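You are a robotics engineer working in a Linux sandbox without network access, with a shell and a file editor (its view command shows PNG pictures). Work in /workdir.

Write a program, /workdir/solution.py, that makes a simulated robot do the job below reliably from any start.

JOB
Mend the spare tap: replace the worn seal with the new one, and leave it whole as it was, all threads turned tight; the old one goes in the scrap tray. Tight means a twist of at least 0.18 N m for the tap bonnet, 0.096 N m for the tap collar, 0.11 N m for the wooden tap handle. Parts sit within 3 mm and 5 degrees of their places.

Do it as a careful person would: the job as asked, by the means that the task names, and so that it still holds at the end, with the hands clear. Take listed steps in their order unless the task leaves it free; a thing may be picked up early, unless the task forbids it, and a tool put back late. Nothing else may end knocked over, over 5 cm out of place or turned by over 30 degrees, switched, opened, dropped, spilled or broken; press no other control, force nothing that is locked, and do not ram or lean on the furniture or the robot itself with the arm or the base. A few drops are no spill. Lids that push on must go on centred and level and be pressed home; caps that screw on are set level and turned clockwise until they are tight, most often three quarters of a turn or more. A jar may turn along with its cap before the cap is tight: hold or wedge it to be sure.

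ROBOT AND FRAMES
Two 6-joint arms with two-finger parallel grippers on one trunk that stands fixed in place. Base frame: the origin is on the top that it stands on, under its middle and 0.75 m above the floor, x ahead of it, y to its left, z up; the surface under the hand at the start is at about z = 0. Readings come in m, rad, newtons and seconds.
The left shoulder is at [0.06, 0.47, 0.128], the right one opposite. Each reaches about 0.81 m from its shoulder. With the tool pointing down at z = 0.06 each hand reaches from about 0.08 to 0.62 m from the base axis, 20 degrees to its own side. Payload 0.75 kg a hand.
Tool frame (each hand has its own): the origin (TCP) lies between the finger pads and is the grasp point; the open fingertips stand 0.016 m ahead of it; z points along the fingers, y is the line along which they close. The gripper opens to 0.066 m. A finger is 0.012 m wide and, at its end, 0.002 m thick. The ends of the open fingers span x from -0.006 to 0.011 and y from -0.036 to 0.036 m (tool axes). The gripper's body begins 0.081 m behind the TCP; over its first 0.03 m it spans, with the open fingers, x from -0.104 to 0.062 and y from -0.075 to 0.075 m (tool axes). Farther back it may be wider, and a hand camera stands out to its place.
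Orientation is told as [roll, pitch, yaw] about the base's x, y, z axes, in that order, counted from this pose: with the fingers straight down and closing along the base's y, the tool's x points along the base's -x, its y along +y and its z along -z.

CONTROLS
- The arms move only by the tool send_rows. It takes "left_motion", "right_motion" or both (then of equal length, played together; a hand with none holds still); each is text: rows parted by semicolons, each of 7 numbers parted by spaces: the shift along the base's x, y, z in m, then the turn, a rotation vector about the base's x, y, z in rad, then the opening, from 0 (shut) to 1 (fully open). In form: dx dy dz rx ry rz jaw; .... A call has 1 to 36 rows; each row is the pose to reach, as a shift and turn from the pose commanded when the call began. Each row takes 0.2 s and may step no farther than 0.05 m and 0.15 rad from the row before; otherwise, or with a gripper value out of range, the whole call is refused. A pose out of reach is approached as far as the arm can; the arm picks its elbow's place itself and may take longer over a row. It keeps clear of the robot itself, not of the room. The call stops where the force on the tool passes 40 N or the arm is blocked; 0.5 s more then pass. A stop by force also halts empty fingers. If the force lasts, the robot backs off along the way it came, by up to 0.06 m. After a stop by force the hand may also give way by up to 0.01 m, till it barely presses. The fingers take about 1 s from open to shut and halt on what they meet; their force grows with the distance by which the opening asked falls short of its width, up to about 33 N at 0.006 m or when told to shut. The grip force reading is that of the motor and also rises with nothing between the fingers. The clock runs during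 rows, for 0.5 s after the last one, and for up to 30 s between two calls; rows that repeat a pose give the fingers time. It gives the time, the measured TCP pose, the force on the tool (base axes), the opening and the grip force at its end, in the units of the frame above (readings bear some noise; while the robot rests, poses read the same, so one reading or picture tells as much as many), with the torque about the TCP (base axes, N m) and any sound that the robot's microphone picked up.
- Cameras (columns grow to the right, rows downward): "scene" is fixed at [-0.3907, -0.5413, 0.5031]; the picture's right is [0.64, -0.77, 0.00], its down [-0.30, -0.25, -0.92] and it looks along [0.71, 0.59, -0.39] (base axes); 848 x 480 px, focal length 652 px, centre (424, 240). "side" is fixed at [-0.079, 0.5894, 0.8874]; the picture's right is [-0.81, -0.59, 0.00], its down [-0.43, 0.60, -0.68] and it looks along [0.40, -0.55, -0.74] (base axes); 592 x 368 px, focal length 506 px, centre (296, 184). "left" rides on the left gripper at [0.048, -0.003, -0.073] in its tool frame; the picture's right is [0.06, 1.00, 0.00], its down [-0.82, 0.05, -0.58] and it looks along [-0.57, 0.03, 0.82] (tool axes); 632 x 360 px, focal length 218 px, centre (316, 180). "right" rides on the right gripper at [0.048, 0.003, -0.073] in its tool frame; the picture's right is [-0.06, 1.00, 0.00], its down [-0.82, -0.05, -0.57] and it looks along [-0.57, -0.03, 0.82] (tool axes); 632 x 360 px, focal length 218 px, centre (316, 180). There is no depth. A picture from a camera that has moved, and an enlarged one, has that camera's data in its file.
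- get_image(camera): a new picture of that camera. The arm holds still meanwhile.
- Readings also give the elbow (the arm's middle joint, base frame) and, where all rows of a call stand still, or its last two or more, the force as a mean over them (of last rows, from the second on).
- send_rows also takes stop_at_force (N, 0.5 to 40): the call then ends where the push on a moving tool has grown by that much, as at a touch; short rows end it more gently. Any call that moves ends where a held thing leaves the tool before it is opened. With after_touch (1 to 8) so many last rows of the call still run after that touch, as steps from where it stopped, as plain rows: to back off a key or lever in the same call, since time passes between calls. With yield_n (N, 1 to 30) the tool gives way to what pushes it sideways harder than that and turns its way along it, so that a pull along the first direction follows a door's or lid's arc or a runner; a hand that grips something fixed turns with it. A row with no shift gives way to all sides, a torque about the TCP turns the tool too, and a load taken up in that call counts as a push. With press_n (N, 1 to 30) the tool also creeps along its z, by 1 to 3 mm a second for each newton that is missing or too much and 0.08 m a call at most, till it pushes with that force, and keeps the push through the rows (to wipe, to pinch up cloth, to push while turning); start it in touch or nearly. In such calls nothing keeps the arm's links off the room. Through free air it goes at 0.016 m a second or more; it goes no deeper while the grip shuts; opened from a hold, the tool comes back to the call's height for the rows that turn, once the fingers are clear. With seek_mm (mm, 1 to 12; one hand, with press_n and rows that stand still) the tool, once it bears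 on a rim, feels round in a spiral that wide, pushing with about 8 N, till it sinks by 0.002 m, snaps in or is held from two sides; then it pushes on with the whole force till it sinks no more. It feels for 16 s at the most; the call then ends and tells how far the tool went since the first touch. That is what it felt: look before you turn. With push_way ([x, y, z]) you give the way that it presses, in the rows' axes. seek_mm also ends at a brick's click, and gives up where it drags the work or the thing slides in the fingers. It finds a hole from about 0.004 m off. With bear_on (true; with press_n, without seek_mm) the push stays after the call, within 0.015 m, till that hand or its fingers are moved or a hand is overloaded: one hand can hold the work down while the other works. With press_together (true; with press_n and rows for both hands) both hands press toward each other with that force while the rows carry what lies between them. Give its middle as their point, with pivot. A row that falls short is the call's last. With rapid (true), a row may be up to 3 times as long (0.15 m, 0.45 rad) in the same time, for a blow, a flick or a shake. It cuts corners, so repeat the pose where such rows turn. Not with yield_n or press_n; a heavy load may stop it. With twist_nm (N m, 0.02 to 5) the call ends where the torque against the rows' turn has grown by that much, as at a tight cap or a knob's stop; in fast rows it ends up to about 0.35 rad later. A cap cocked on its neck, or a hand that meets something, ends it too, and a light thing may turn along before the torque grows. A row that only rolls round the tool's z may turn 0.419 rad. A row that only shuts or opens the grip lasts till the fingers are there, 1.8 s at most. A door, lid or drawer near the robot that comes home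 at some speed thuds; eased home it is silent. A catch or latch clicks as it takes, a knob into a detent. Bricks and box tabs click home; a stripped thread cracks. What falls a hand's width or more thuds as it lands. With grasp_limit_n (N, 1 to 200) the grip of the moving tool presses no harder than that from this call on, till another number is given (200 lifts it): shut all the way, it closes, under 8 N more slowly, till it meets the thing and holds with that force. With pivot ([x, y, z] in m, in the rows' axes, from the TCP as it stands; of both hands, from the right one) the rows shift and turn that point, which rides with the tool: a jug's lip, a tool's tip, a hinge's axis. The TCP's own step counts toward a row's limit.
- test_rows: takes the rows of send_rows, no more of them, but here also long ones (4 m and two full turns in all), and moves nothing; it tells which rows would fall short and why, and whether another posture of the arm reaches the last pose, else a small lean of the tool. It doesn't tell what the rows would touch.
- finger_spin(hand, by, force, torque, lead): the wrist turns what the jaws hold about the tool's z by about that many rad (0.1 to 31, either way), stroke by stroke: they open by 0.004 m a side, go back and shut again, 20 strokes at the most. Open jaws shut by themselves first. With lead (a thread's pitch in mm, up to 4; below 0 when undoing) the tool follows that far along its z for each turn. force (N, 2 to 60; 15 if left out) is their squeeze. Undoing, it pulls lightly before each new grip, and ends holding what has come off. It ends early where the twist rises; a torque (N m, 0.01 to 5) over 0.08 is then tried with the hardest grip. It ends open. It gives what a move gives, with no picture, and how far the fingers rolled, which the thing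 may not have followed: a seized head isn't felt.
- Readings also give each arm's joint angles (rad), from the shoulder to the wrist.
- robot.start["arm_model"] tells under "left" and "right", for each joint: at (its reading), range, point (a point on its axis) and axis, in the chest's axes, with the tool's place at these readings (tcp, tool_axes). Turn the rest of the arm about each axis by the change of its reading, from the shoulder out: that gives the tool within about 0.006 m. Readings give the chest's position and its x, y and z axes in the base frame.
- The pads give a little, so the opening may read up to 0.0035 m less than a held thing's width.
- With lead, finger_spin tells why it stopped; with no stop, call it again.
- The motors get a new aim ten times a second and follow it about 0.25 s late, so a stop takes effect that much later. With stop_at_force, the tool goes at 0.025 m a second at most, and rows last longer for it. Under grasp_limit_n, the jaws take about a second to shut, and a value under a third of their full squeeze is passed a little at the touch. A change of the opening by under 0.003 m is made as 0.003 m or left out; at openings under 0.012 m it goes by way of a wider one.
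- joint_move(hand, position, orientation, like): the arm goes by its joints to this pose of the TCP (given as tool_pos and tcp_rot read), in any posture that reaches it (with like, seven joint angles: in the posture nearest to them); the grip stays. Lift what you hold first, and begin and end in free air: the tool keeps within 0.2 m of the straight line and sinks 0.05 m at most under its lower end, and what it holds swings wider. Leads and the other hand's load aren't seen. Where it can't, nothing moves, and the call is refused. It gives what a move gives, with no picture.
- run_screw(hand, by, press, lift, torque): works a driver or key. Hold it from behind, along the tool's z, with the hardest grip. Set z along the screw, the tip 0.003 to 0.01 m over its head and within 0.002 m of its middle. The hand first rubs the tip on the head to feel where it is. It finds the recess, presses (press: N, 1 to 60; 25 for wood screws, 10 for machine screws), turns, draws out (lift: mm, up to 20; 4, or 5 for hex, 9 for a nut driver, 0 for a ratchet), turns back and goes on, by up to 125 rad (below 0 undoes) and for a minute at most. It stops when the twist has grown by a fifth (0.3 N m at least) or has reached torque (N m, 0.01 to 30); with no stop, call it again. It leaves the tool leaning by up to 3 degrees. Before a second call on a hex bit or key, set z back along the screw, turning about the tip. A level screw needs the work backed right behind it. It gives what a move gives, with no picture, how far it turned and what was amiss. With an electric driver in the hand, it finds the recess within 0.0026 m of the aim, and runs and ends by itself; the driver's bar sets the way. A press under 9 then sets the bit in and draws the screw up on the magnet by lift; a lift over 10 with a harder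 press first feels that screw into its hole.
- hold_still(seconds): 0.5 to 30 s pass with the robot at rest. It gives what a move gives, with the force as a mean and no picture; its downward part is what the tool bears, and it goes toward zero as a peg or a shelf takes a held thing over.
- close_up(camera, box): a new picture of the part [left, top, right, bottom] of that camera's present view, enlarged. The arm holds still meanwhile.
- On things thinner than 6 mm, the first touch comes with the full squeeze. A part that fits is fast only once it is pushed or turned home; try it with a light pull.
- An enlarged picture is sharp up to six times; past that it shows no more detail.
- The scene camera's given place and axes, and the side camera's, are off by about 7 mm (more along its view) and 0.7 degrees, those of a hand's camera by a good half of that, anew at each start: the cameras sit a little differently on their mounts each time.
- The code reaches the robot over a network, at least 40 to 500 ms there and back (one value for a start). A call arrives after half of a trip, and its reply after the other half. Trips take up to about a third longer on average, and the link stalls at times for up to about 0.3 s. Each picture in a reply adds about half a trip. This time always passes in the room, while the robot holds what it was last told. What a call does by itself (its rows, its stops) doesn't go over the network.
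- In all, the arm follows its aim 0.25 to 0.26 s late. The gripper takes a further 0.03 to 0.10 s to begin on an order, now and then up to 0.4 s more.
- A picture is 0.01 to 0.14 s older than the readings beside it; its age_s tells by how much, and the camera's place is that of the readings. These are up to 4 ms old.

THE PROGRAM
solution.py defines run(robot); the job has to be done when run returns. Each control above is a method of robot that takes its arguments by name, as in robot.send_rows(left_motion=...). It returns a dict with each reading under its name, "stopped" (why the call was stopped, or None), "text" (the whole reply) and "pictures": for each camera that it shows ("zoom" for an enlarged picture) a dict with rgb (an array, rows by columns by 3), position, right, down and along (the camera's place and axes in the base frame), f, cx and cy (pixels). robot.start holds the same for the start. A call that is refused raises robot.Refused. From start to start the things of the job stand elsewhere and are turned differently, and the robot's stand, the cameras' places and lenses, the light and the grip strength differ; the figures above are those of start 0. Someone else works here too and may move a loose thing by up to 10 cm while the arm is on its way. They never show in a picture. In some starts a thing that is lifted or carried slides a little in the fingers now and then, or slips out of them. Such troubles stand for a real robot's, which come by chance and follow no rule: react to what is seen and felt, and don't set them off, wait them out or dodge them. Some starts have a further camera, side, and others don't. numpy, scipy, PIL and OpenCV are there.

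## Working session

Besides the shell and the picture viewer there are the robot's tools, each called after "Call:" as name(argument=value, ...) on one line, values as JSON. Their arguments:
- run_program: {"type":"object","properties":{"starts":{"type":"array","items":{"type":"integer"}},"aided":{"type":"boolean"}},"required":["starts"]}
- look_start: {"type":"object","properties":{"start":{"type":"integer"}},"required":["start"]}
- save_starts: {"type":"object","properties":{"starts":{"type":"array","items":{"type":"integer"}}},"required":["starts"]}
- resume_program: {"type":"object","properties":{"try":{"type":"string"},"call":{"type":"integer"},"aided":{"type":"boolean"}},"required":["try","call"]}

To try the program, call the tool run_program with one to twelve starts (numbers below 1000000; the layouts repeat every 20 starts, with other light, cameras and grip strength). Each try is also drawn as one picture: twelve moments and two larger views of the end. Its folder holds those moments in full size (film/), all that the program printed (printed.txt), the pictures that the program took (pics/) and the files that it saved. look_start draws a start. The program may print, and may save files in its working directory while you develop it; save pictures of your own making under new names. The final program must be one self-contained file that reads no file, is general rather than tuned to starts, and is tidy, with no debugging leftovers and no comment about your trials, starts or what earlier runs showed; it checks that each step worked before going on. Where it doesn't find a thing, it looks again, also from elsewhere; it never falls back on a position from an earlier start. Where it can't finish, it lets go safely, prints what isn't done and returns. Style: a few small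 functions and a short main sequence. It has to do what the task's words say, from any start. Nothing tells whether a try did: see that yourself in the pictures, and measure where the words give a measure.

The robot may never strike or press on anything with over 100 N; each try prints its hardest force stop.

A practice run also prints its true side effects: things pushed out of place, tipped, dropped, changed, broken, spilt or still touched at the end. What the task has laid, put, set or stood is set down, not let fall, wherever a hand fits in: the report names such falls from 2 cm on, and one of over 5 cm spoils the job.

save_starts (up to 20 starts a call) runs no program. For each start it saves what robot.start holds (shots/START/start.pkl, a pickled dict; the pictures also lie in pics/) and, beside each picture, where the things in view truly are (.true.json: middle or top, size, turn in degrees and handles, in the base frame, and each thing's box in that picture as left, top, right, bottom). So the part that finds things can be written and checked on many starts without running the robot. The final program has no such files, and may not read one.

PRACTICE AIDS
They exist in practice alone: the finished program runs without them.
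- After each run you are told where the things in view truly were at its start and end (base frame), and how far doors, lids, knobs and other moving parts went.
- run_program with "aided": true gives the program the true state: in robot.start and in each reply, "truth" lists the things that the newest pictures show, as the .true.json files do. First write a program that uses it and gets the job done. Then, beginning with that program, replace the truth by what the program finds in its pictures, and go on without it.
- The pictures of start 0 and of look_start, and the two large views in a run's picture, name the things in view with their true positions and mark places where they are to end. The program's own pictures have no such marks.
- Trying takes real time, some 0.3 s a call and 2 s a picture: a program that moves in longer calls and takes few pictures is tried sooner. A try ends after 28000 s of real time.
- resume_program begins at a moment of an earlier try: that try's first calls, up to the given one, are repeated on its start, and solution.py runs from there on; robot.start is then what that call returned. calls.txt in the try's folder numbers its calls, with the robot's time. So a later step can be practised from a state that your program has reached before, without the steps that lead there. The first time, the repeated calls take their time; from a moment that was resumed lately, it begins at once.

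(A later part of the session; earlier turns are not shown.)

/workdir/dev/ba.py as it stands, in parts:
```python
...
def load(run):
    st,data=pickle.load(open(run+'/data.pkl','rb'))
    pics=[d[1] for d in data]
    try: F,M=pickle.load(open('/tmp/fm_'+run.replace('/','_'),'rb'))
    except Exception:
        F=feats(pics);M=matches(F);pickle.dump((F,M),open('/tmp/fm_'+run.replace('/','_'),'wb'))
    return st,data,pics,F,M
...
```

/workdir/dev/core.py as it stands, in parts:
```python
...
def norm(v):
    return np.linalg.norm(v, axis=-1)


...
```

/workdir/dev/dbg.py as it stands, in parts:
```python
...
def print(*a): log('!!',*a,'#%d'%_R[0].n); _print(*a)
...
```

View /workdir/pics/blend046_0.png

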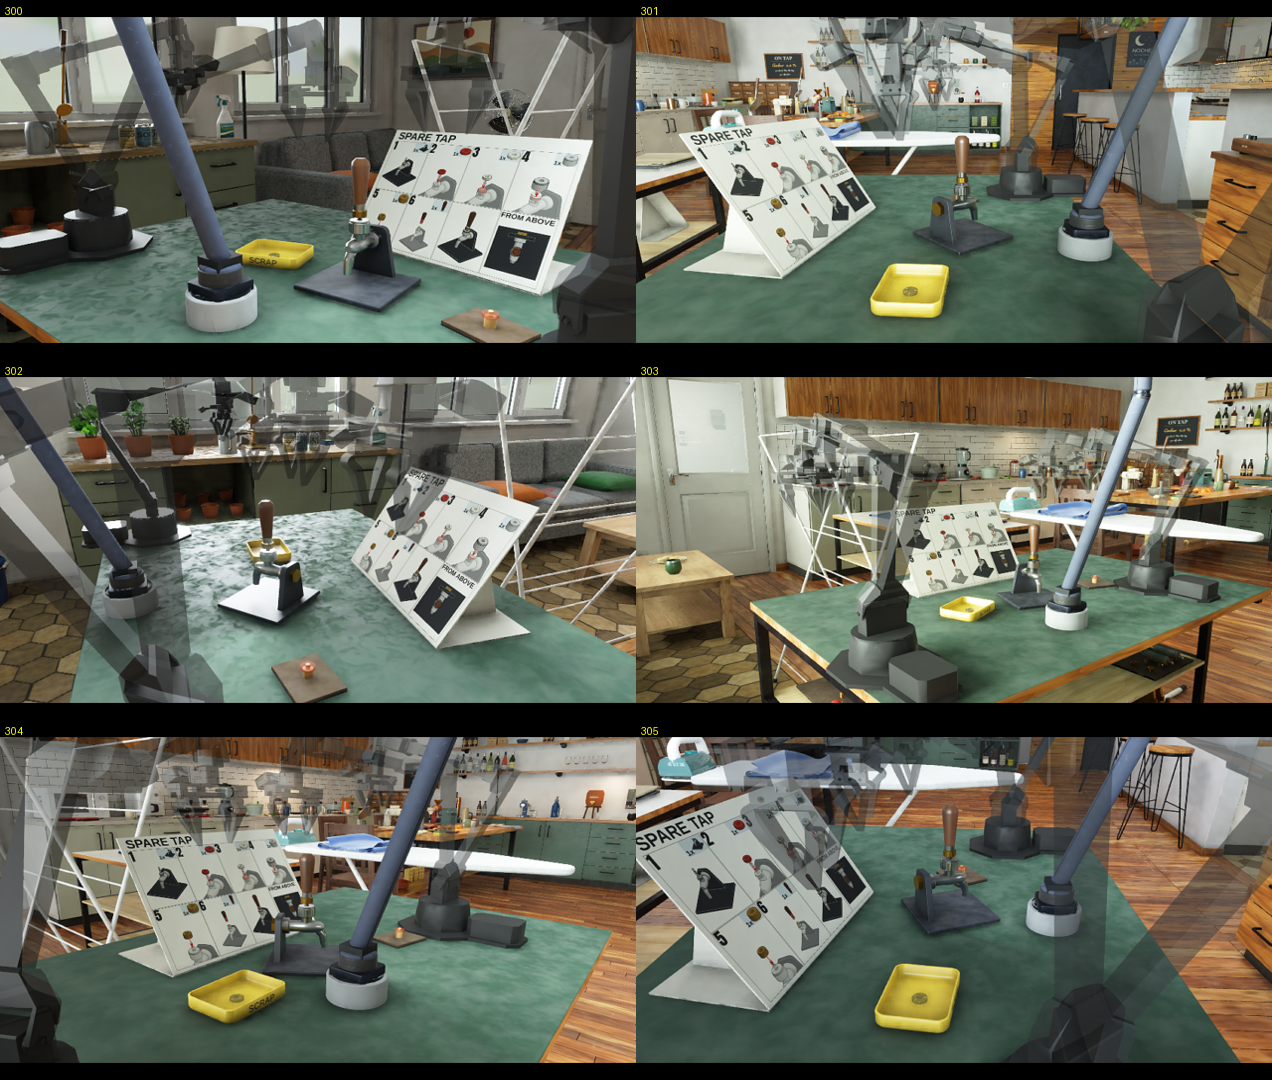

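View /workdir/pics/blend046_1.png

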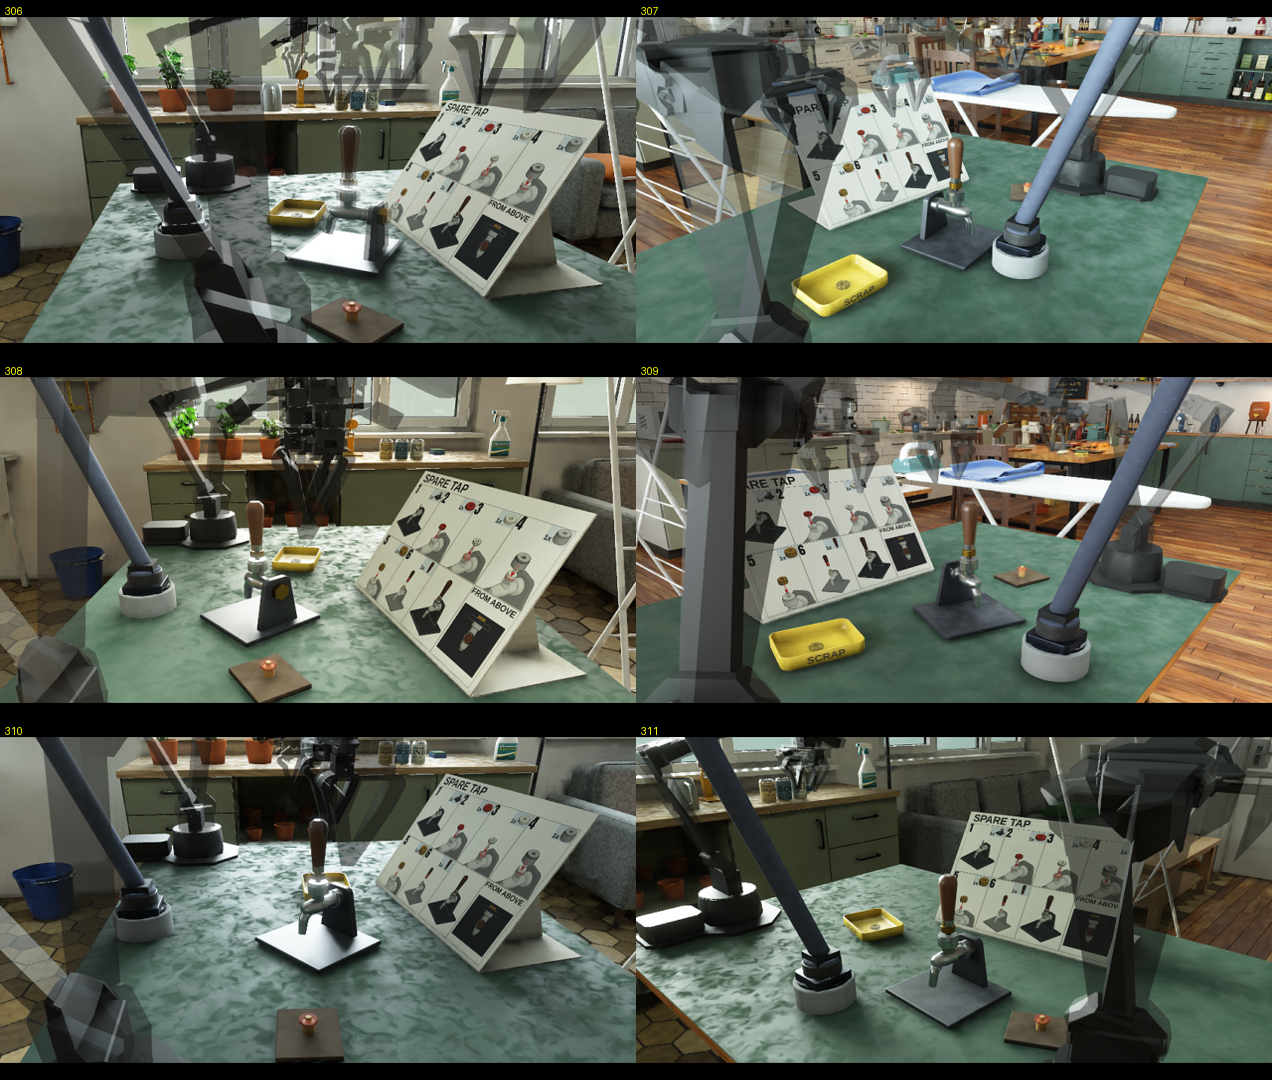

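```bash
cd /workdir && cat runs/046_start300/pics/989_zoom.json; python3 - <<'E'
import glob, json, numpy as np, os
from PIL import Image, ImageDraw
taps={300:(.217,-.088),301:(.236,-.078),302:(.267,-.079),303:(.187,-.081),304:(.166,-.066),305:(.2,-.041),306:(.266,-.085),307:(.141,0),308:(.213,-.068),309:(.208,-.053),310:(.303,-.091),311:(.149,-.143)}
m=Image.new('RGB',(421*3,240*4))
for k,(s,tap) in enumerate(taps.items()):
    last=None
    fs=sorted(glob.glob(f'runs/046_start{s}/pics/*_zoom.png'),key=lambda p:int(os.path.basename(p).split('_')[0]))
    reds=[]
    for p in fs:
        a=np.asarray(Image.open(p).convert('RGB')).astype(float)
        red=((a[...,0]>2.2*a[...,1])&(a[...,0]>2.2*a[...,2])&(a[...,0]>110)).mean()
        j=json.load(open(p[:-4]+'.json'))
        pos=np.array(j['position'])
        if red>0.002 and np.linalg.norm(pos[:2]-tap)<0.12 and pos[2]<0.3: reds.append((os.path.basename(p),round(red,3),round(pos[2],3)))
    print(s,reds[-12:])
E
```

```text
{"position": [0.2544, -0.0684, 0.2638], "right": [0.4643, -0.8855, 0.0132], "down": [-0.7354, -0.3772, 0.5629], "along": [-0.4935, -0.2712, -0.8264], "f": 249.7, "cx": 297.1, "cy": 153.6, "age_s": 0.033}300 [('575_zoom.png', np.float64(0.038), np.float64(0.253)), ('576_zoom.png', np.float64(0.004), np.float64(0.253)), ('577_zoom.png', np.float64(0.108), np.float64(0.253)), ('609_zoom.png', np.float64(0.172), np.float64(0.205)), ('654_zoom.png', np.float64(0.035), np.float64(0.254)), ('655_zoom.png', np.float64(0.107), np.float64(0.255)), ('683_zoom.png', np.float64(0.017), np.float64(0.213)), ('730_zoom.png', np.float64(0.002), np.float64(0.256))]
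301 [('571_zoom.png', np.float64(0.029), np.float64(0.254)), ('573_zoom.png', np.float64(0.077), np.float64(0.254)), ('604_zoom.png', np.float64(0.138), np.float64(0.206)), ('655_zoom.png', np.float64(0.03), np.float64(0.254)), ('656_zoom.png', np.float64(0.092), np.float64(0.254)), ('686_zoom.png', np.float64(0.011), np.float64(0.212))]
302 [('570_zoom.png', np.float64(0.031), np.float64(0.253)), ('571_zoom.png', np.float64(0.002), np.float64(0.253)), ('572_zoom.png', np.float64(0.079), np.float64(0.253)), ('599_zoom.png', np.float64(0.122), np.float64(0.204)), ('641_zoom.png', np.float64(0.03), np.float64(0.254)), ('642_zoom.png', np.float64(0.099), np.float64(0.254)), ('669_zoom.png', np.float64(0.01), np.float64(0.21)), ('711_zoom.png', np.float64(0.003), np.float64(0.257))]
303 [('565_zoom.png', np.float64(0.028), np.float64(0.253)), ('567_zoom.png', np.float64(0.094), np.float64(0.253)), ('592_zoom.png', np.float64(0.134), np.float64(0.2)), ('634_zoom.png', np.float64(0.012), np.float64(0.252)), ('635_zoom.png', np.float64(0.06), np.float64(0.252)), ('658_zoom.png', np.float64(0.006), np.float64(0.207))]
304 [('563_zoom.png', np.float64(0.034), np.float64(0.25)), ('565_zoom.png', np.float64(0.101), np.float64(0.251)), ('595_zoom.png', np.float64(0.167), np.float64(0.201)), ('640_zoom.png', np.float64(0.037), np.float64(0.251)), ('641_zoom.png', np.float64(0.118), np.float64(0.251)), ('665_zoom.png', np.float64(0.017), np.float64(0.206)), ('788_zoom.png', np.float64(0.004), np.float64(0.253))]
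305 [('569_zoom.png', np.float64(0.033), np.float64(0.25)), ('571_zoom.png', np.float64(0.082), np.float64(0.25)), ('596_zoom.png', np.float64(0.148), np.float64(0.199)), ('637_zoom.png', np.float64(0.033), np.float64(0.251)), ('638_zoom.png', np.float64(0.104), np.float64(0.25)), ('666_zoom.png', np.float64(0.019), np.float64(0.209)), ('710_zoom.png', np.float64(0.007), np.float64(0.253))]
306 [('595_zoom.png', np.float64(0.031), np.float64(0.249)), ('597_zoom.png', np.float64(0.077), np.float64(0.249)), ('628_zoom.png', np.float64(0.131), np.float64(0.199)), ('671_zoom.png', np.float64(0.028), np.float64(0.25)), ('672_zoom.png', np.float64(0.107), np.float64(0.25)), ('701_zoom.png', np.float64(0.009), np.float64(0.206))]
307 [('835_zoom.png', np.float64(0.024), np.float64(0.252)), ('837_zoom.png', np.float64(0.068), np.float64(0.252)), ('863_zoom.png', np.float64(0.148), np.float64(0.205)), ('910_zoom.png', np.float64(0.017), np.float64(0.252)), ('911_zoom.png', np.float64(0.098), np.float64(0.251)), ('938_zoom.png', np.float64(0.004), np.float64(0.209))]
308 [('553_zoom.png', np.float64(0.028), np.float64(0.25)), ('555_zoom.png', np.float64(0.106), np.float64(0.25)), ('583_zoom.png', np.float64(0.156), np.float64(0.202)), ('624_zoom.png', np.float64(0.03), np.float64(0.252)), ('625_zoom.png', np.float64(0.115), np.float64(0.252)), ('650_zoom.png', np.float64(0.006), np.float64(0.209))]
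309 [('566_zoom.png', np.float64(0.034), np.float64(0.251)), ('568_zoom.png', np.float64(0.098), np.float64(0.251)), ('600_zoom.png', np.float64(0.156), np.float64(0.204)), ('641_zoom.png', np.float64(0.031), np.float64(0.252)), ('642_zoom.png', np.float64(0.1), np.float64(0.252)), ('672_zoom.png', np.float64(0.016), np.float64(0.211)), ('717_zoom.png', np.float64(0.004), np.float64(0.254))]
310 [('586_zoom.png', np.float64(0.03), np.float64(0.251)), ('588_zoom.png', np.float64(0.077), np.float64(0.251)), ('620_zoom.png', np.float64(0.124), np.float64(0.201)), ('659_zoom.png', np.float64(0.031), np.float64(0.254)), ('660_zoom.png', np.float64(0.106), np.float64(0.254)), ('689_zoom.png', np.float64(0.007), np.float64(0.21))]
311 [('477_zoom.png', np.float64(0.003), np.float64(0.168)), ('482_zoom.png', np.float64(0.002), np.float64(0.168)), ('587_zoom.png', np.float64(0.029), np.float64(0.253)), ('589_zoom.png', np.float64(0.08), np.float64(0.253)), ('623_zoom.png', np.float64(0.126), np.float64(0.202)), ('668_zoom.png', np.float64(0.027), np.float64(0.254)), ('669_zoom.png', np.float64(0.091), np.float64(0.254)), ('699_zoom.png', np.float64(0.006), np.float64(0.21))]
```

```bash
cd /workdir && python3 - <<'E'
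from PIL import Image, ImageDraw
pick={300:683,301:686,302:669,303:658,304:665,305:666,306:701,307:938,308:650,309:672,310:689,311:699}
m=Image.new('RGB',(421*3,240*4))
for k,(s,n) in enumerate(pick.items()):
    t=Image.open(f'runs/046_start{s}/pics/{n}_zoom.png').convert('RGB').resize((421,240)); ImageDraw.Draw(t).text((5,5),str(s),fill=(255,255,0))
    m.paste(t,(421*(k%3),240*(k//3)))
m.save('pics/rings046.png')
E
```

```text
(no output)
```

View /workdir/pics/rings046.png

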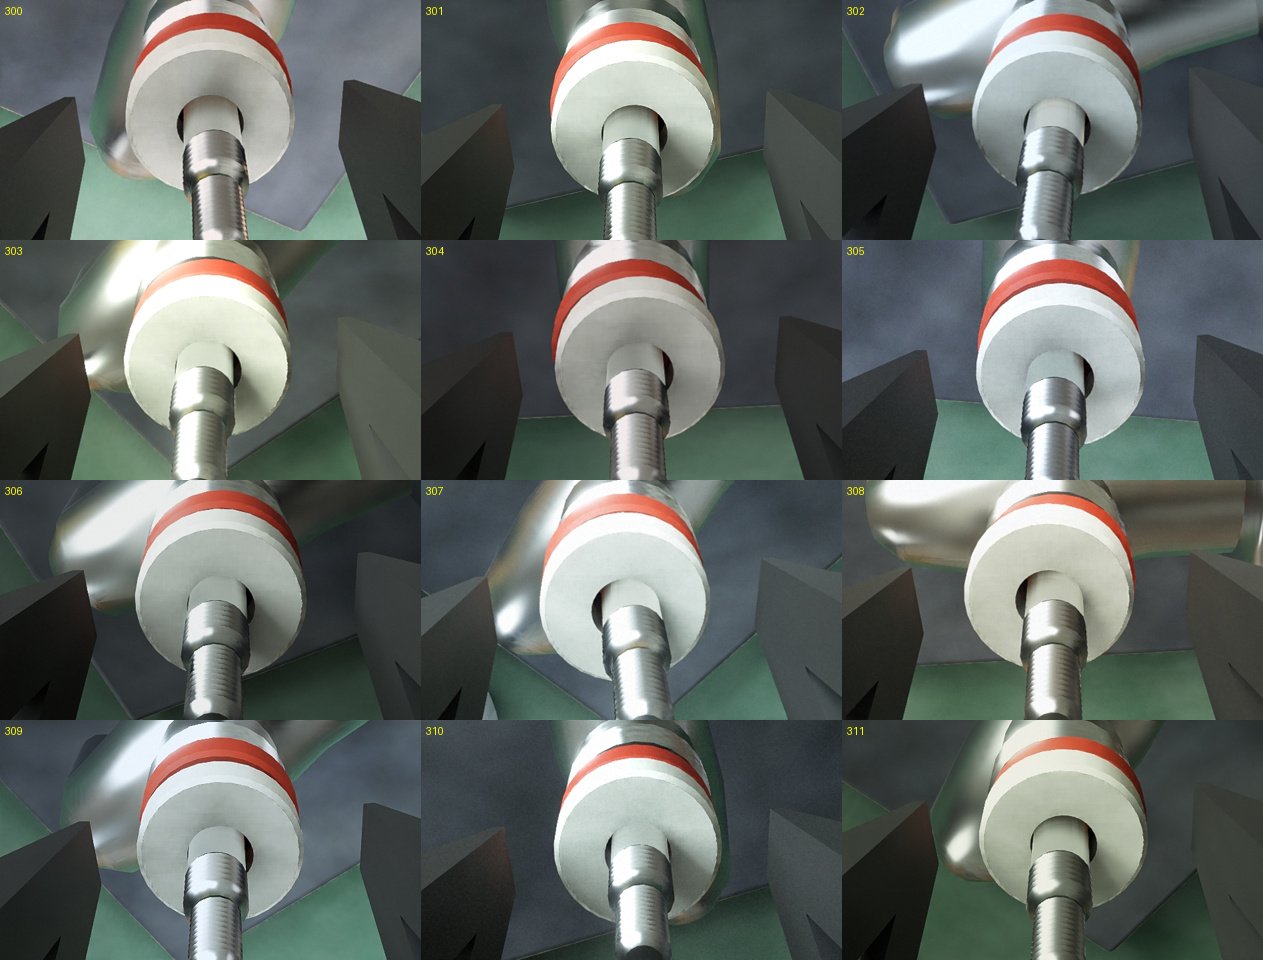

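```bash
cd /workdir
python3 - <<'E'
import glob, os
from PIL import Image, ImageDraw
def sheet(s,lo,hi,name):
    fs=[p for p in sorted(glob.glob(f'runs/046_start{s}/pics/*_zoom.png'),key=lambda p:int(os.path.basename(p).split('_')[0])) if lo<=int(os.path.basename(p).split('_')[0])<=hi][:20]
    m=Image.new('RGB',(316*4,180*((len(fs)+3)//4)))
    for k,p in enumerate(fs):
        t=Image.open(p).convert('RGB').resize((316,180)); ImageDraw.Draw(t).text((5,5),os.path.basename(p),fill=(255,255,0)); m.paste(t,(316*(k%4),180*(k//4)))
    m.save(name)
sheet(304,666,790,'pics/t304.png')
E
for s in 304 306 307 308; do echo == $s; awk '$4=="get_image"{ if ($1-last>6) printf "%s(%ss) ", $1, $2; last=$1}' runs/046_start$s/calls.txt; echo; done
```

```text
== 304
14(20.5s) 377(460.7s) 453(539.9s) 474(566.5s) 648(733.0s) 
== 306
14(21.1s) 401(490.3s) 479(575.1s) 499(603.5s) 966(1162.3s) 1051(1271.3s) 1180(1425.7s) 
== 307
14(23.0s) 163(252.9s) 503(753.8s) 576(855.7s) 591(875.3s) 642(945.7s) 
== 308
15(22.5s) 370(477.6s) 448(567.5s) 468(596.2s) 876(1109.6s) 
```

View /workdir/pics/t304.png

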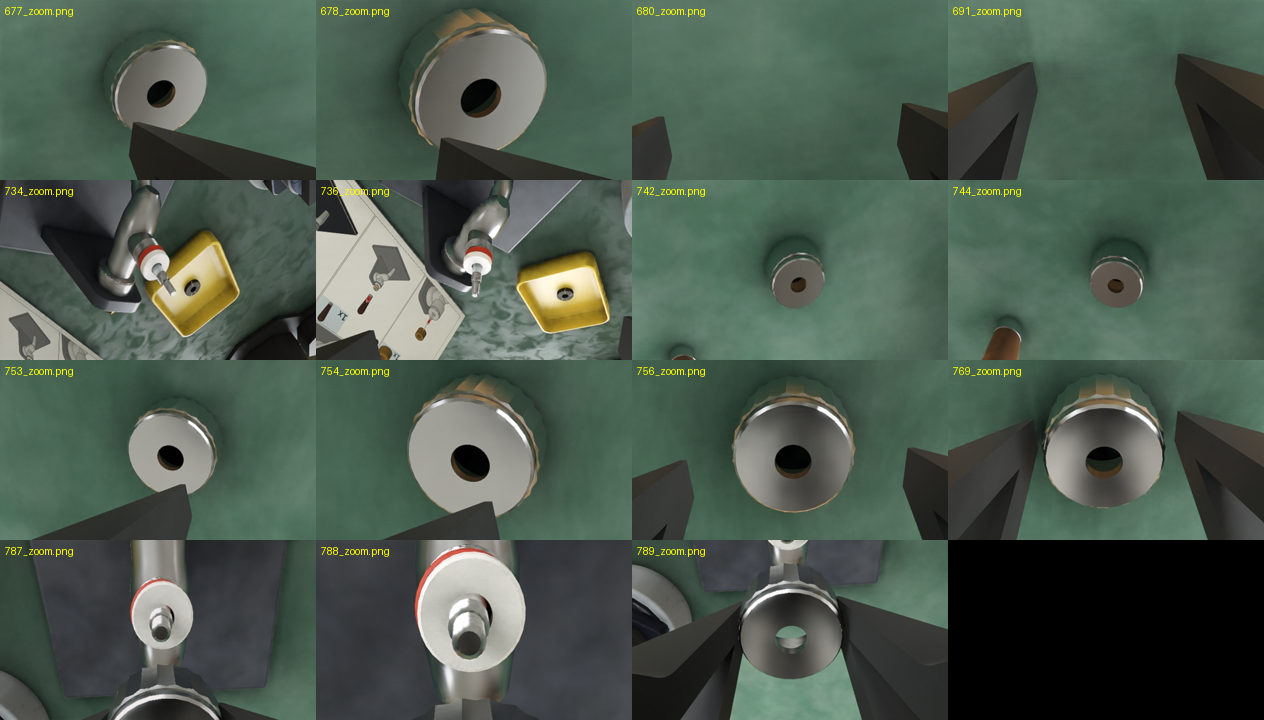

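Call:
run_program(starts=[312,313,314,315,316,317,318,319])

```text
start 312: the program ran to its end; ended at 1224 s after 997 calls; force stops 0; side effects: none; picture: runs/047_start312/film.png
truly, at the start (base frame, m): spare tap stand middle [0.178, -0.075, 0.076], turned -102.0 degrees; new seal middle [0.143, -0.247, 0.027], turned -118.0 degrees; tap bonnet middle [0.178, -0.075, 0.117], turned -102.0 degrees; tap collar middle [0.178, -0.075, 0.14], turned -102.0 degrees; wooden tap handle middle [0.178, -0.075, 0.193], turned -102.0 degrees; tap scrap top [0.173, 0.116, 0.004], turned -76.0 degrees; spare tap leaflet middle [0.446, 0.074, 0.133], turned -72.0 degrees; scrap tray middle [0.173, 0.116, 0.013], turned -76.0 degrees; seal board middle [0.143, -0.247, 0.017], turned -118.0 degrees
truly, at the end (base frame, m): spare tap stand middle [0.176, -0.076, 0.076], turned -101.0 degrees; new seal middle [0.177, -0.075, 0.115], turned 54.0 degrees; friction washer middle [0.176, -0.076, 0.121], turned 41.0 degrees; tap bonnet middle [0.176, -0.076, 0.117], turned -51.0 degrees; tap collar middle [0.176, -0.076, 0.14], turned -33.0 degrees; wooden tap handle middle [0.176, -0.076, 0.193], turned 165.0 degrees; worn seal middle [0.175, 0.117, 0.007], turned -176.0 degrees; tap scrap top [0.173, 0.116, 0.004], turned -76.0 degrees; seal board middle [0.144, -0.245, 0.017], turned -118.0 degrees

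start 313: the program ran to its end; ended at 1450 s after 1139 calls; force stops 0; side effects: none; picture: runs/047_start313/film.png
truly, at the start (base frame, m): spare tap stand middle [0.173, -0.086, 0.076], turned -58.0 degrees; new seal middle [0.177, -0.29, 0.027], turned -108.0 degrees; tap bonnet middle [0.173, -0.086, 0.117], turned -58.0 degrees; tap collar middle [0.173, -0.086, 0.14], turned -58.0 degrees; wooden tap handle middle [0.173, -0.086, 0.193], turned -58.0 degrees; tap scrap top [0.27, 0.178, 0.004], turned -103.0 degrees; spare tap leaflet middle [0.497, -0.128, 0.133], turned -89.0 degrees; scrap tray middle [0.27, 0.178, 0.013], turned -103.0 degrees; seal board middle [0.177, -0.29, 0.017], turned -108.0 degrees
truly, at the end (base frame, m): spare tap stand middle [0.173, -0.086, 0.076], turned -58.0 degrees; new seal middle [0.173, -0.086, 0.115], turned 58.0 degrees; tap bonnet middle [0.173, -0.086, 0.117], turned -17.0 degrees; tap collar middle [0.173, -0.086, 0.14], turned 5.0 degrees; wooden tap handle middle [0.173, -0.086, 0.193], turned -16.0 degrees; worn seal middle [0.272, 0.175, 0.007], turned -127.0 degrees; tap scrap top [0.27, 0.177, 0.004], turned -103.0 degrees; seal board middle [0.178, -0.29, 0.017], turned -108.0 degrees; scrap tray middle [0.27, 0.177, 0.013], turned -103.0 degrees
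bonnet: the held thing left the tool
handle: the held thing left the tool

start 314: the program ran to its end; ended at 1321 s after 1043 calls; force stops 0; side effects: none; picture: runs/047_start314/film.png
truly, at the start (base frame, m): spare tap stand middle [0.325, -0.018, 0.076], turned -145.0 degrees; new seal middle [0.298, -0.221, 0.027], turned -77.0 degrees; tap bonnet middle [0.325, -0.018, 0.117], turned -145.0 degrees; tap collar middle [0.325, -0.018, 0.14], turned -145.0 degrees; wooden tap handle middle [0.325, -0.018, 0.193], turned -145.0 degrees; tap scrap top [0.307, 0.22, 0.004], turned -106.0 degrees; scrap tray middle [0.307, 0.22, 0.013], turned -106.0 degrees; seal board middle [0.298, -0.221, 0.017], turned -77.0 degrees; spare tap leaflet middle [0.593, -0.049, 0.133], turned -82.0 degrees
truly, at the end (base frame, m): spare tap stand middle [0.325, -0.018, 0.076], turned -145.0 degrees; new seal middle [0.324, -0.019, 0.115], turned 72.0 degrees; tap bonnet middle [0.325, -0.018, 0.117], turned -91.0 degrees; tap collar middle [0.325, -0.018, 0.14], turned -102.0 degrees; wooden tap handle middle [0.325, -0.018, 0.193], turned 103.0 degrees; worn seal middle [0.307, 0.218, 0.007], turned 127.0 degrees; tap scrap top [0.307, 0.22, 0.004], turned -106.0 degrees; seal board middle [0.298, -0.221, 0.017], turned -77.0 degrees; scrap tray middle [0.307, 0.22, 0.013], turned -106.0 degrees
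collar: the held thing left the tool

start 315: the program ran to its end; ended at 1166 s after 999 calls; force stops 0; side effects: none; picture: runs/047_start315/film.png
truly, at the start (base frame, m): spare tap stand middle [0.171, -0.034, 0.076], turned -70.0 degrees; new seal middle [0.224, -0.272, 0.027], turned -81.0 degrees; tap bonnet middle [0.171, -0.034, 0.117], turned -70.0 degrees; tap collar middle [0.171, -0.034, 0.14], turned -70.0 degrees; wooden tap handle middle [0.171, -0.034, 0.193], turned -70.0 degrees; tap scrap top [0.301, 0.153, 0.004], turned -84.0 degrees; spare tap leaflet middle [0.544, -0.052, 0.133], turned -91.0 degrees; scrap tray middle [0.301, 0.153, 0.013], turned -84.0 degrees; seal board middle [0.224, -0.272, 0.017], turned -81.0 degrees
truly, at the end (base frame, m): spare tap stand middle [0.171, -0.034, 0.076], turned -70.0 degrees; new seal middle [0.171, -0.034, 0.115], turned 84.0 degrees; tap bonnet middle [0.171, -0.034, 0.117], turned -3.0 degrees; tap collar middle [0.171, -0.034, 0.14], turned 3.0 degrees; wooden tap handle middle [0.171, -0.034, 0.193], turned -173.0 degrees; worn seal middle [0.302, 0.154, 0.007], turned -128.0 degrees; tap scrap top [0.301, 0.152, 0.004], turned -84.0 degrees; seal board middle [0.225, -0.273, 0.017], turned -81.0 degrees; scrap tray middle [0.301, 0.152, 0.013], turned -84.0 degrees

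start 316: the program ran to its end; ended at 1434 s after 1147 calls; force stops 0; side effects: none; picture: runs/047_start316/film.png
truly, at the start (base frame, m): spare tap stand middle [0.248, -0.088, 0.076], turned -63.0 degrees; new seal middle [0.203, -0.288, 0.027], turned -80.0 degrees; tap bonnet middle [0.248, -0.088, 0.117], turned -63.0 degrees; tap collar middle [0.248, -0.088, 0.14], turned -63.0 degrees; wooden tap handle middle [0.248, -0.088, 0.193], turned -63.0 degrees; tap scrap top [0.288, 0.144, 0.004], turned -79.0 degrees; scrap tray middle [0.288, 0.144, 0.013], turned -79.0 degrees; seal board middle [0.203, -0.288, 0.017], turned -80.0 degrees; spare tap leaflet middle [0.542, -0.028, 0.133], turned -97.0 degrees
truly, at the end (base frame, m): spare tap stand middle [0.248, -0.088, 0.076], turned -63.0 degrees; new seal middle [0.249, -0.088, 0.115], turned 65.0 degrees; tap bonnet middle [0.248, -0.088, 0.117], turned 0.0 degrees; tap collar middle [0.248, -0.088, 0.14], turned -4.0 degrees; wooden tap handle middle [0.248, -0.088, 0.193], turned -160.0 degrees; worn seal middle [0.29, 0.143, 0.007], turned -152.0 degrees; tap scrap top [0.289, 0.144, 0.004], turned -79.0 degrees; seal board middle [0.203, -0.287, 0.017], turned -80.0 degrees
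washer: the held thing left the tool

start 317: the program ran to its end; ended at 1495 s after 1243 calls; force stops 0; side effects: none; picture: runs/047_start317/film.png
truly, at the start (base frame, m): spare tap stand middle [0.18, -0.02, 0.076], turned -121.0 degrees; new seal middle [0.11, -0.303, 0.027], turned -101.0 degrees; tap bonnet middle [0.18, -0.02, 0.117], turned -121.0 degrees; tap collar middle [0.18, -0.02, 0.14], turned -121.0 degrees; wooden tap handle middle [0.18, -0.02, 0.193], turned -121.0 degrees; tap scrap top [0.198, 0.193, 0.004], turned -87.0 degrees; spare tap leaflet middle [0.448, 0.051, 0.133], turned -79.0 degrees; scrap tray middle [0.198, 0.193, 0.013], turned -87.0 degrees; seal board middle [0.11, -0.303, 0.017], turned -101.0 degrees
truly, at the end (base frame, m): spare tap stand middle [0.179, -0.02, 0.076], turned -120.0 degrees; new seal middle [0.179, -0.021, 0.115], turned 37.0 degrees; friction washer middle [0.179, -0.02, 0.121], turned 33.0 degrees; tap bonnet middle [0.179, -0.02, 0.117], turned -76.0 degrees; tap collar middle [0.179, -0.02, 0.14], turned -73.0 degrees; wooden tap handle middle [0.179, -0.02, 0.193], turned -47.0 degrees; worn seal middle [0.197, 0.186, 0.007], turned -106.0 degrees; tap scrap top [0.199, 0.193, 0.004], turned -87.0 degrees; seal board middle [0.111, -0.303, 0.017], turned -101.0 degrees; scrap tray middle [0.199, 0.193, 0.013], turned -87.0 degrees
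handle: the held thing left the tool
handle: its thread does not take

start 318: the program ran to its end; ended at 1117 s after 948 calls; force stops 0; side effects: none; picture: runs/047_start318/film.png
truly, at the start (base frame, m): spare tap stand middle [0.244, -0.142, 0.076], turned -69.0 degrees; new seal middle [0.269, -0.36, 0.027], turned -86.0 degrees; tap bonnet middle [0.244, -0.142, 0.117], turned -69.0 degrees; tap collar middle [0.244, -0.142, 0.14], turned -69.0 degrees; wooden tap handle middle [0.244, -0.142, 0.193], turned -69.0 degrees; tap scrap top [0.347, 0.106, 0.004], turned -63.0 degrees; seal board middle [0.269, -0.36, 0.017], turned -86.0 degrees; spare tap leaflet middle [0.591, -0.112, 0.133], turned -78.0 degrees
truly, at the end (base frame, m): spare tap stand middle [0.243, -0.142, 0.076], turned -69.0 degrees; new seal middle [0.243, -0.142, 0.115], turned 90.0 degrees; tap bonnet middle [0.243, -0.142, 0.117], turned -18.0 degrees; tap collar middle [0.243, -0.142, 0.14], turned -11.0 degrees; wooden tap handle middle [0.243, -0.142, 0.193], turned -168.0 degrees; worn seal middle [0.354, 0.104, 0.007], turned -168.0 degrees; tap scrap top [0.347, 0.106, 0.004], turned -63.0 degrees; seal board middle [0.269, -0.36, 0.017], turned -86.0 degrees

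start 319: the program ran to its end; ended at 1333 s after 1108 calls; force stops 1, the hardest at 40 N; side effects: none; picture: runs/047_start319/film.png
truly, at the start (base frame, m): spare tap stand middle [0.346, -0.071, 0.076], turned -36.0 degrees; new seal middle [0.293, -0.306, 0.027], turned -82.0 degrees; tap bonnet middle [0.346, -0.071, 0.117], turned -36.0 degrees; tap collar middle [0.346, -0.071, 0.14], turned -36.0 degrees; wooden tap handle middle [0.346, -0.071, 0.193], turned -36.0 degrees; tap scrap top [0.318, 0.133, 0.004], turned -100.0 degrees; scrap tray middle [0.318, 0.133, 0.013], turned -100.0 degrees; seal board middle [0.293, -0.306, 0.017], turned -82.0 degrees; spare tap leaflet middle [0.597, -0.063, 0.133], turned -84.0 degrees
truly, at the end (base frame, m): spare tap stand middle [0.346, -0.071, 0.076], turned -36.0 degrees; new seal middle [0.347, -0.071, 0.115], turned 84.0 degrees; tap bonnet middle [0.346, -0.071, 0.117], turned 13.0 degrees; tap collar middle [0.346, -0.071, 0.14], turned 19.0 degrees; wooden tap handle middle [0.346, -0.071, 0.193], turned -128.0 degrees; worn seal middle [0.32, 0.134, 0.007], turned -139.0 degrees; tap scrap top [0.318, 0.133, 0.004], turned -100.0 degrees; seal board middle [0.293, -0.305, 0.017], turned -82.0 degrees
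handle: the force on the tool passed its limit at 40 N (the readings are from after the stop)
```

```bash
cd /workdir && python3 - <<'E'
import glob, json, numpy as np, os
from PIL import Image, ImageDraw
taps={312:(.177,-.075),313:(.173,-.086),314:(.325,-.018),315:(.171,-.034),316:(.248,-.088),317:(.18,-.02),318:(.244,-.142),319:(.346,-.071)}
num=lambda p:int(os.path.basename(p).split('_')[0])
m=Image.new('RGB',(421*3,240*3)); b=Image.new('RGB',(636*2,330*4))
for k,(s,tap) in enumerate(taps.items()):
    reds=[]
    for p in sorted(glob.glob(f'runs/047_start{s}/pics/*_zoom.png'),key=num):
        pos=np.array(json.load(open(p[:-4]+'.json'))['position'])
        if np.linalg.norm(pos[:2]-tap)<0.12 and 0.19<pos[2]<0.225:
            a=np.asarray(Image.open(p).convert('RGB')).astype(float)
            red=((a[...,0]>2.0*a[...,1])&(a[...,0]>2.0*a[...,2])&(a[...,0]>100)).mean()
            if red>0.002: reds.append(p)
    print(s,[num(p) for p in reds])
    t=Image.open(reds[-1]).convert('RGB').resize((421,240)); ImageDraw.Draw(t).text((5,5),f'{s} {num(reds[-1])}',fill=(255,255,0)); m.paste(t,(421*(k%3),240*(k//3)))
    f=sorted(glob.glob(f'runs/047_start{s}/film/*.png'))
    t=Image.blend(*(Image.open(p).convert('RGB') for p in (f[0],f[-1])),0.5).resize((636,360)).crop((0,15,636,345)); ImageDraw.Draw(t).text((5,5),str(s),fill=(255,255,0)); b.paste(t,(636*(k%2),330*(k//2)))
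m.save('pics/rings047.png'); b.save('pics/blend047.png')
E
for s in 313 317 319; do echo == $s; awk '$4=="get_image"{ if ($1-last>6) printf "%s(%ss) ", $1, $2; last=$1}' runs/047_start$s/calls.txt; echo; done; grep -v -E "send_rows$|close_up$|get_image$|test_rows$" runs/047_start319/calls.txt | head
```

```text
312 [611, 683]
313 [590, 663]
314 [683, 752]
315 [603, 680]
316 [578, 839]
317 [614, 683]
318 [600, 669]
319 [598, 676]
== 313
14(21.9s) 371(473.5s) 447(558.0s) 467(586.2s) 654(770.5s) 966(1207.0s) 
== 317
15(19.7s) 402(487.0s) 479(570.5s) 492(584.0s) 895(1054.6s) 1069(1265.9s) 
== 319
14(20.6s) 374(464.9s) 451(545.8s) 471(574.9s) 925(1101.2s) 
```

View /workdir/pics/rings047.png

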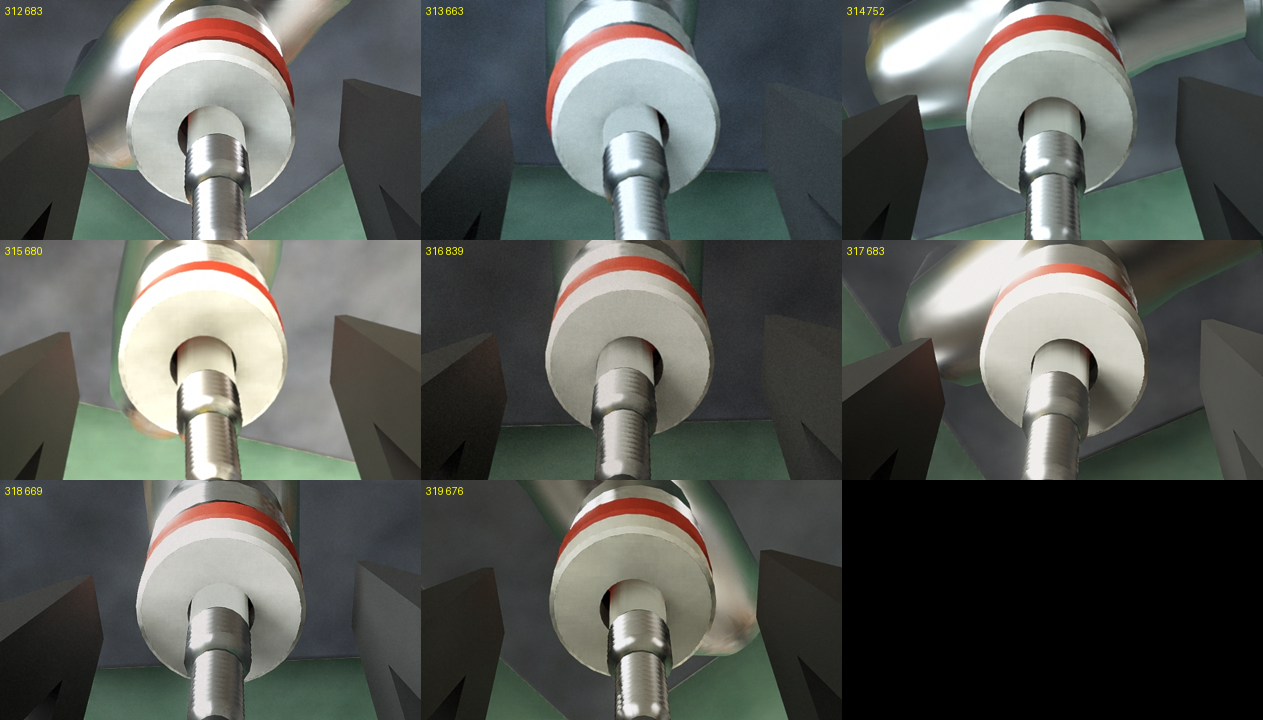

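View /workdir/pics/blend047.png

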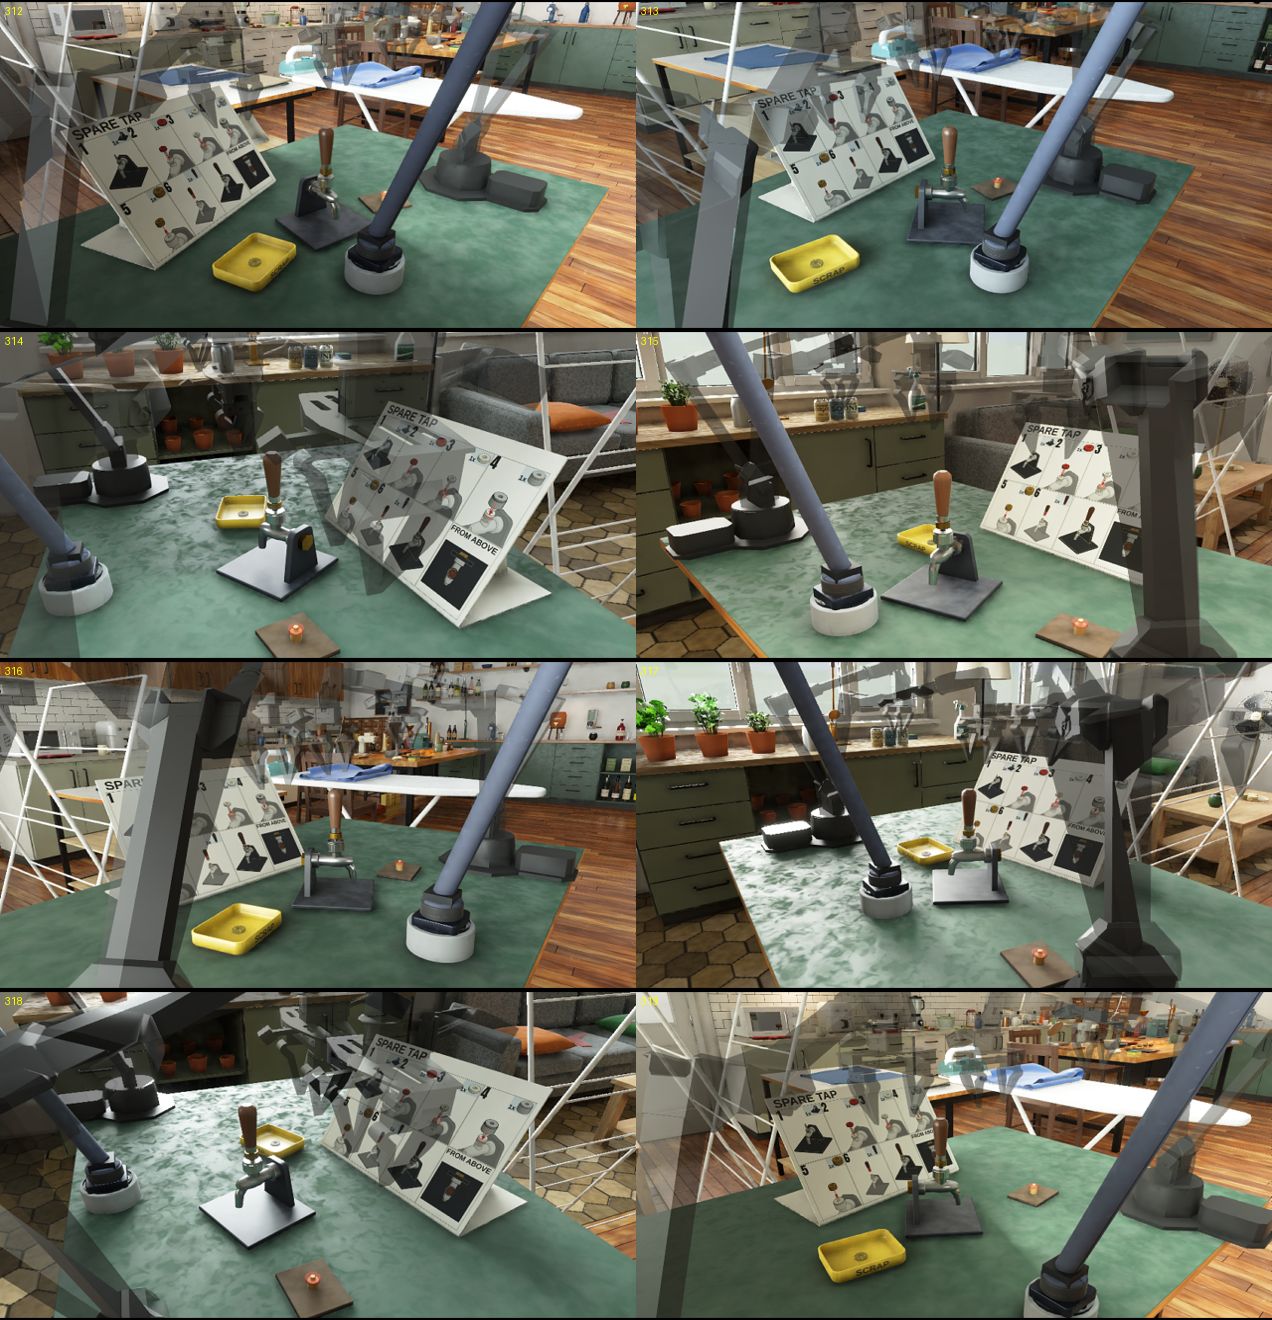

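```bash
cd /workdir && ls runs/047_start319/pics | grep zoom.png | sed 's/_zoom.png//' | sort -n | awk '$1>880' | tr '\n' ' '; echo; awk '$1>=900 && $1<=975' runs/047_start319/calls.txt | tr '\n' ';'; python3 - <<'E'
import glob, os, json
from PIL import Image, ImageDraw
num=lambda p:int(os.path.basename(p).split('_')[0])
fs=[p for p in sorted(glob.glob('runs/047_start319/pics/*_zoom.png'),key=num) if 895<=num(p)<=1050][:20]
m=Image.new('RGB',(316*4,180*((len(fs)+3)//4)))
for k,p in enumerate(fs):
    t=Image.open(p).convert('RGB').resize((316,180)); ImageDraw.Draw(t).text((5,5),os.path.basename(p)+' '+str(json.load(open(p[:-4]+'.json'))['position']),fill=(255,255,0)); m.paste(t,(316*(k%4),180*(k//4)))
m.save('pics/t319.png')
E
```

```text
893 906 917 918 920 927 943 944 945 969 978 1019 1021 1028 1030 1035 1036 1038 1046 1062 1063 1064 1091 1096 1106 1121 1136 1148 1163 
900 1062.9 s send_rows;901 1067.0 s send_rows;902 1070.5 s send_rows;903 1072.7 s send_rows;904 1072.8 s test_rows;905 1075.0 s send_rows;906 1076.6 s send_rows;907 1078.2 s send_rows;908 1080.0 s send_rows;909 1081.6 s send_rows;910 1081.7 s close_up;911 1083.1 s send_rows;912 1084.0 s send_rows;913 1084.8 s send_rows;914 1087.7 s send_rows;915 1089.3 s send_rows;916 1090.5 s send_rows;917 1091.7 s send_rows;918 1091.8 s close_up;919 1093.0 s send_rows;920 1094.8 s send_rows;921 1097.2 s send_rows;922 1098.0 s send_rows;923 1098.8 s send_rows;924 1101.1 s send_rows;925 1101.2 s get_image;926 1103.0 s send_rows;927 1103.1 s get_image;928 1104.6 s send_rows;929 1104.7 s get_image;930 1107.3 s send_rows;931 1107.5 s get_image;932 1109.1 s send_rows;933 1109.2 s get_image;934 1111.5 s send_rows;935 1111.6 s get_image;936 1113.2 s send_rows;937 1113.3 s get_image;938 1115.2 s send_rows;939 1115.3 s get_image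;940 1117.8 s send_rows;941 1117.9 s get_image;942 1119.9 s send_rows;943 1120.0 s get_image;944 1121.7 s send_rows;945 1121.8 s get_image;946 1124.3 s send_rows;947 1124.3 s get_image;948 1126.4 s send_rows;949 1126.5 s get_image;950 1128.4 s send_rows;951 1128.5 s get_image;952 1130.4 s send_rows;953 1130.5 s get_image;954 1132.7 s send_rows;955 1132.8 s get_image;956 1134.5 s send_rows;957 1134.6 s get_image;958 1139.8 s send_rows;959 1139.9 s close_up;960 1141.8 s send_rows;961 1141.9 s close_up;962 1146.5 s send_rows;963 1148.3 s send_rows;964 1150.1 s send_rows;965 1151.3 s send_rows;966 1152.7 s send_rows;967 1152.8 s close_up;968 1154.5 s send_rows;969 1154.6 s close_up;970 1155.7 s test_rows;971 1156.5 s send_rows;972 1158.3 s send_rows;973 1159.5 s send_rows;974 1159.6 s close_up;975 1160.0 s close_up;
```

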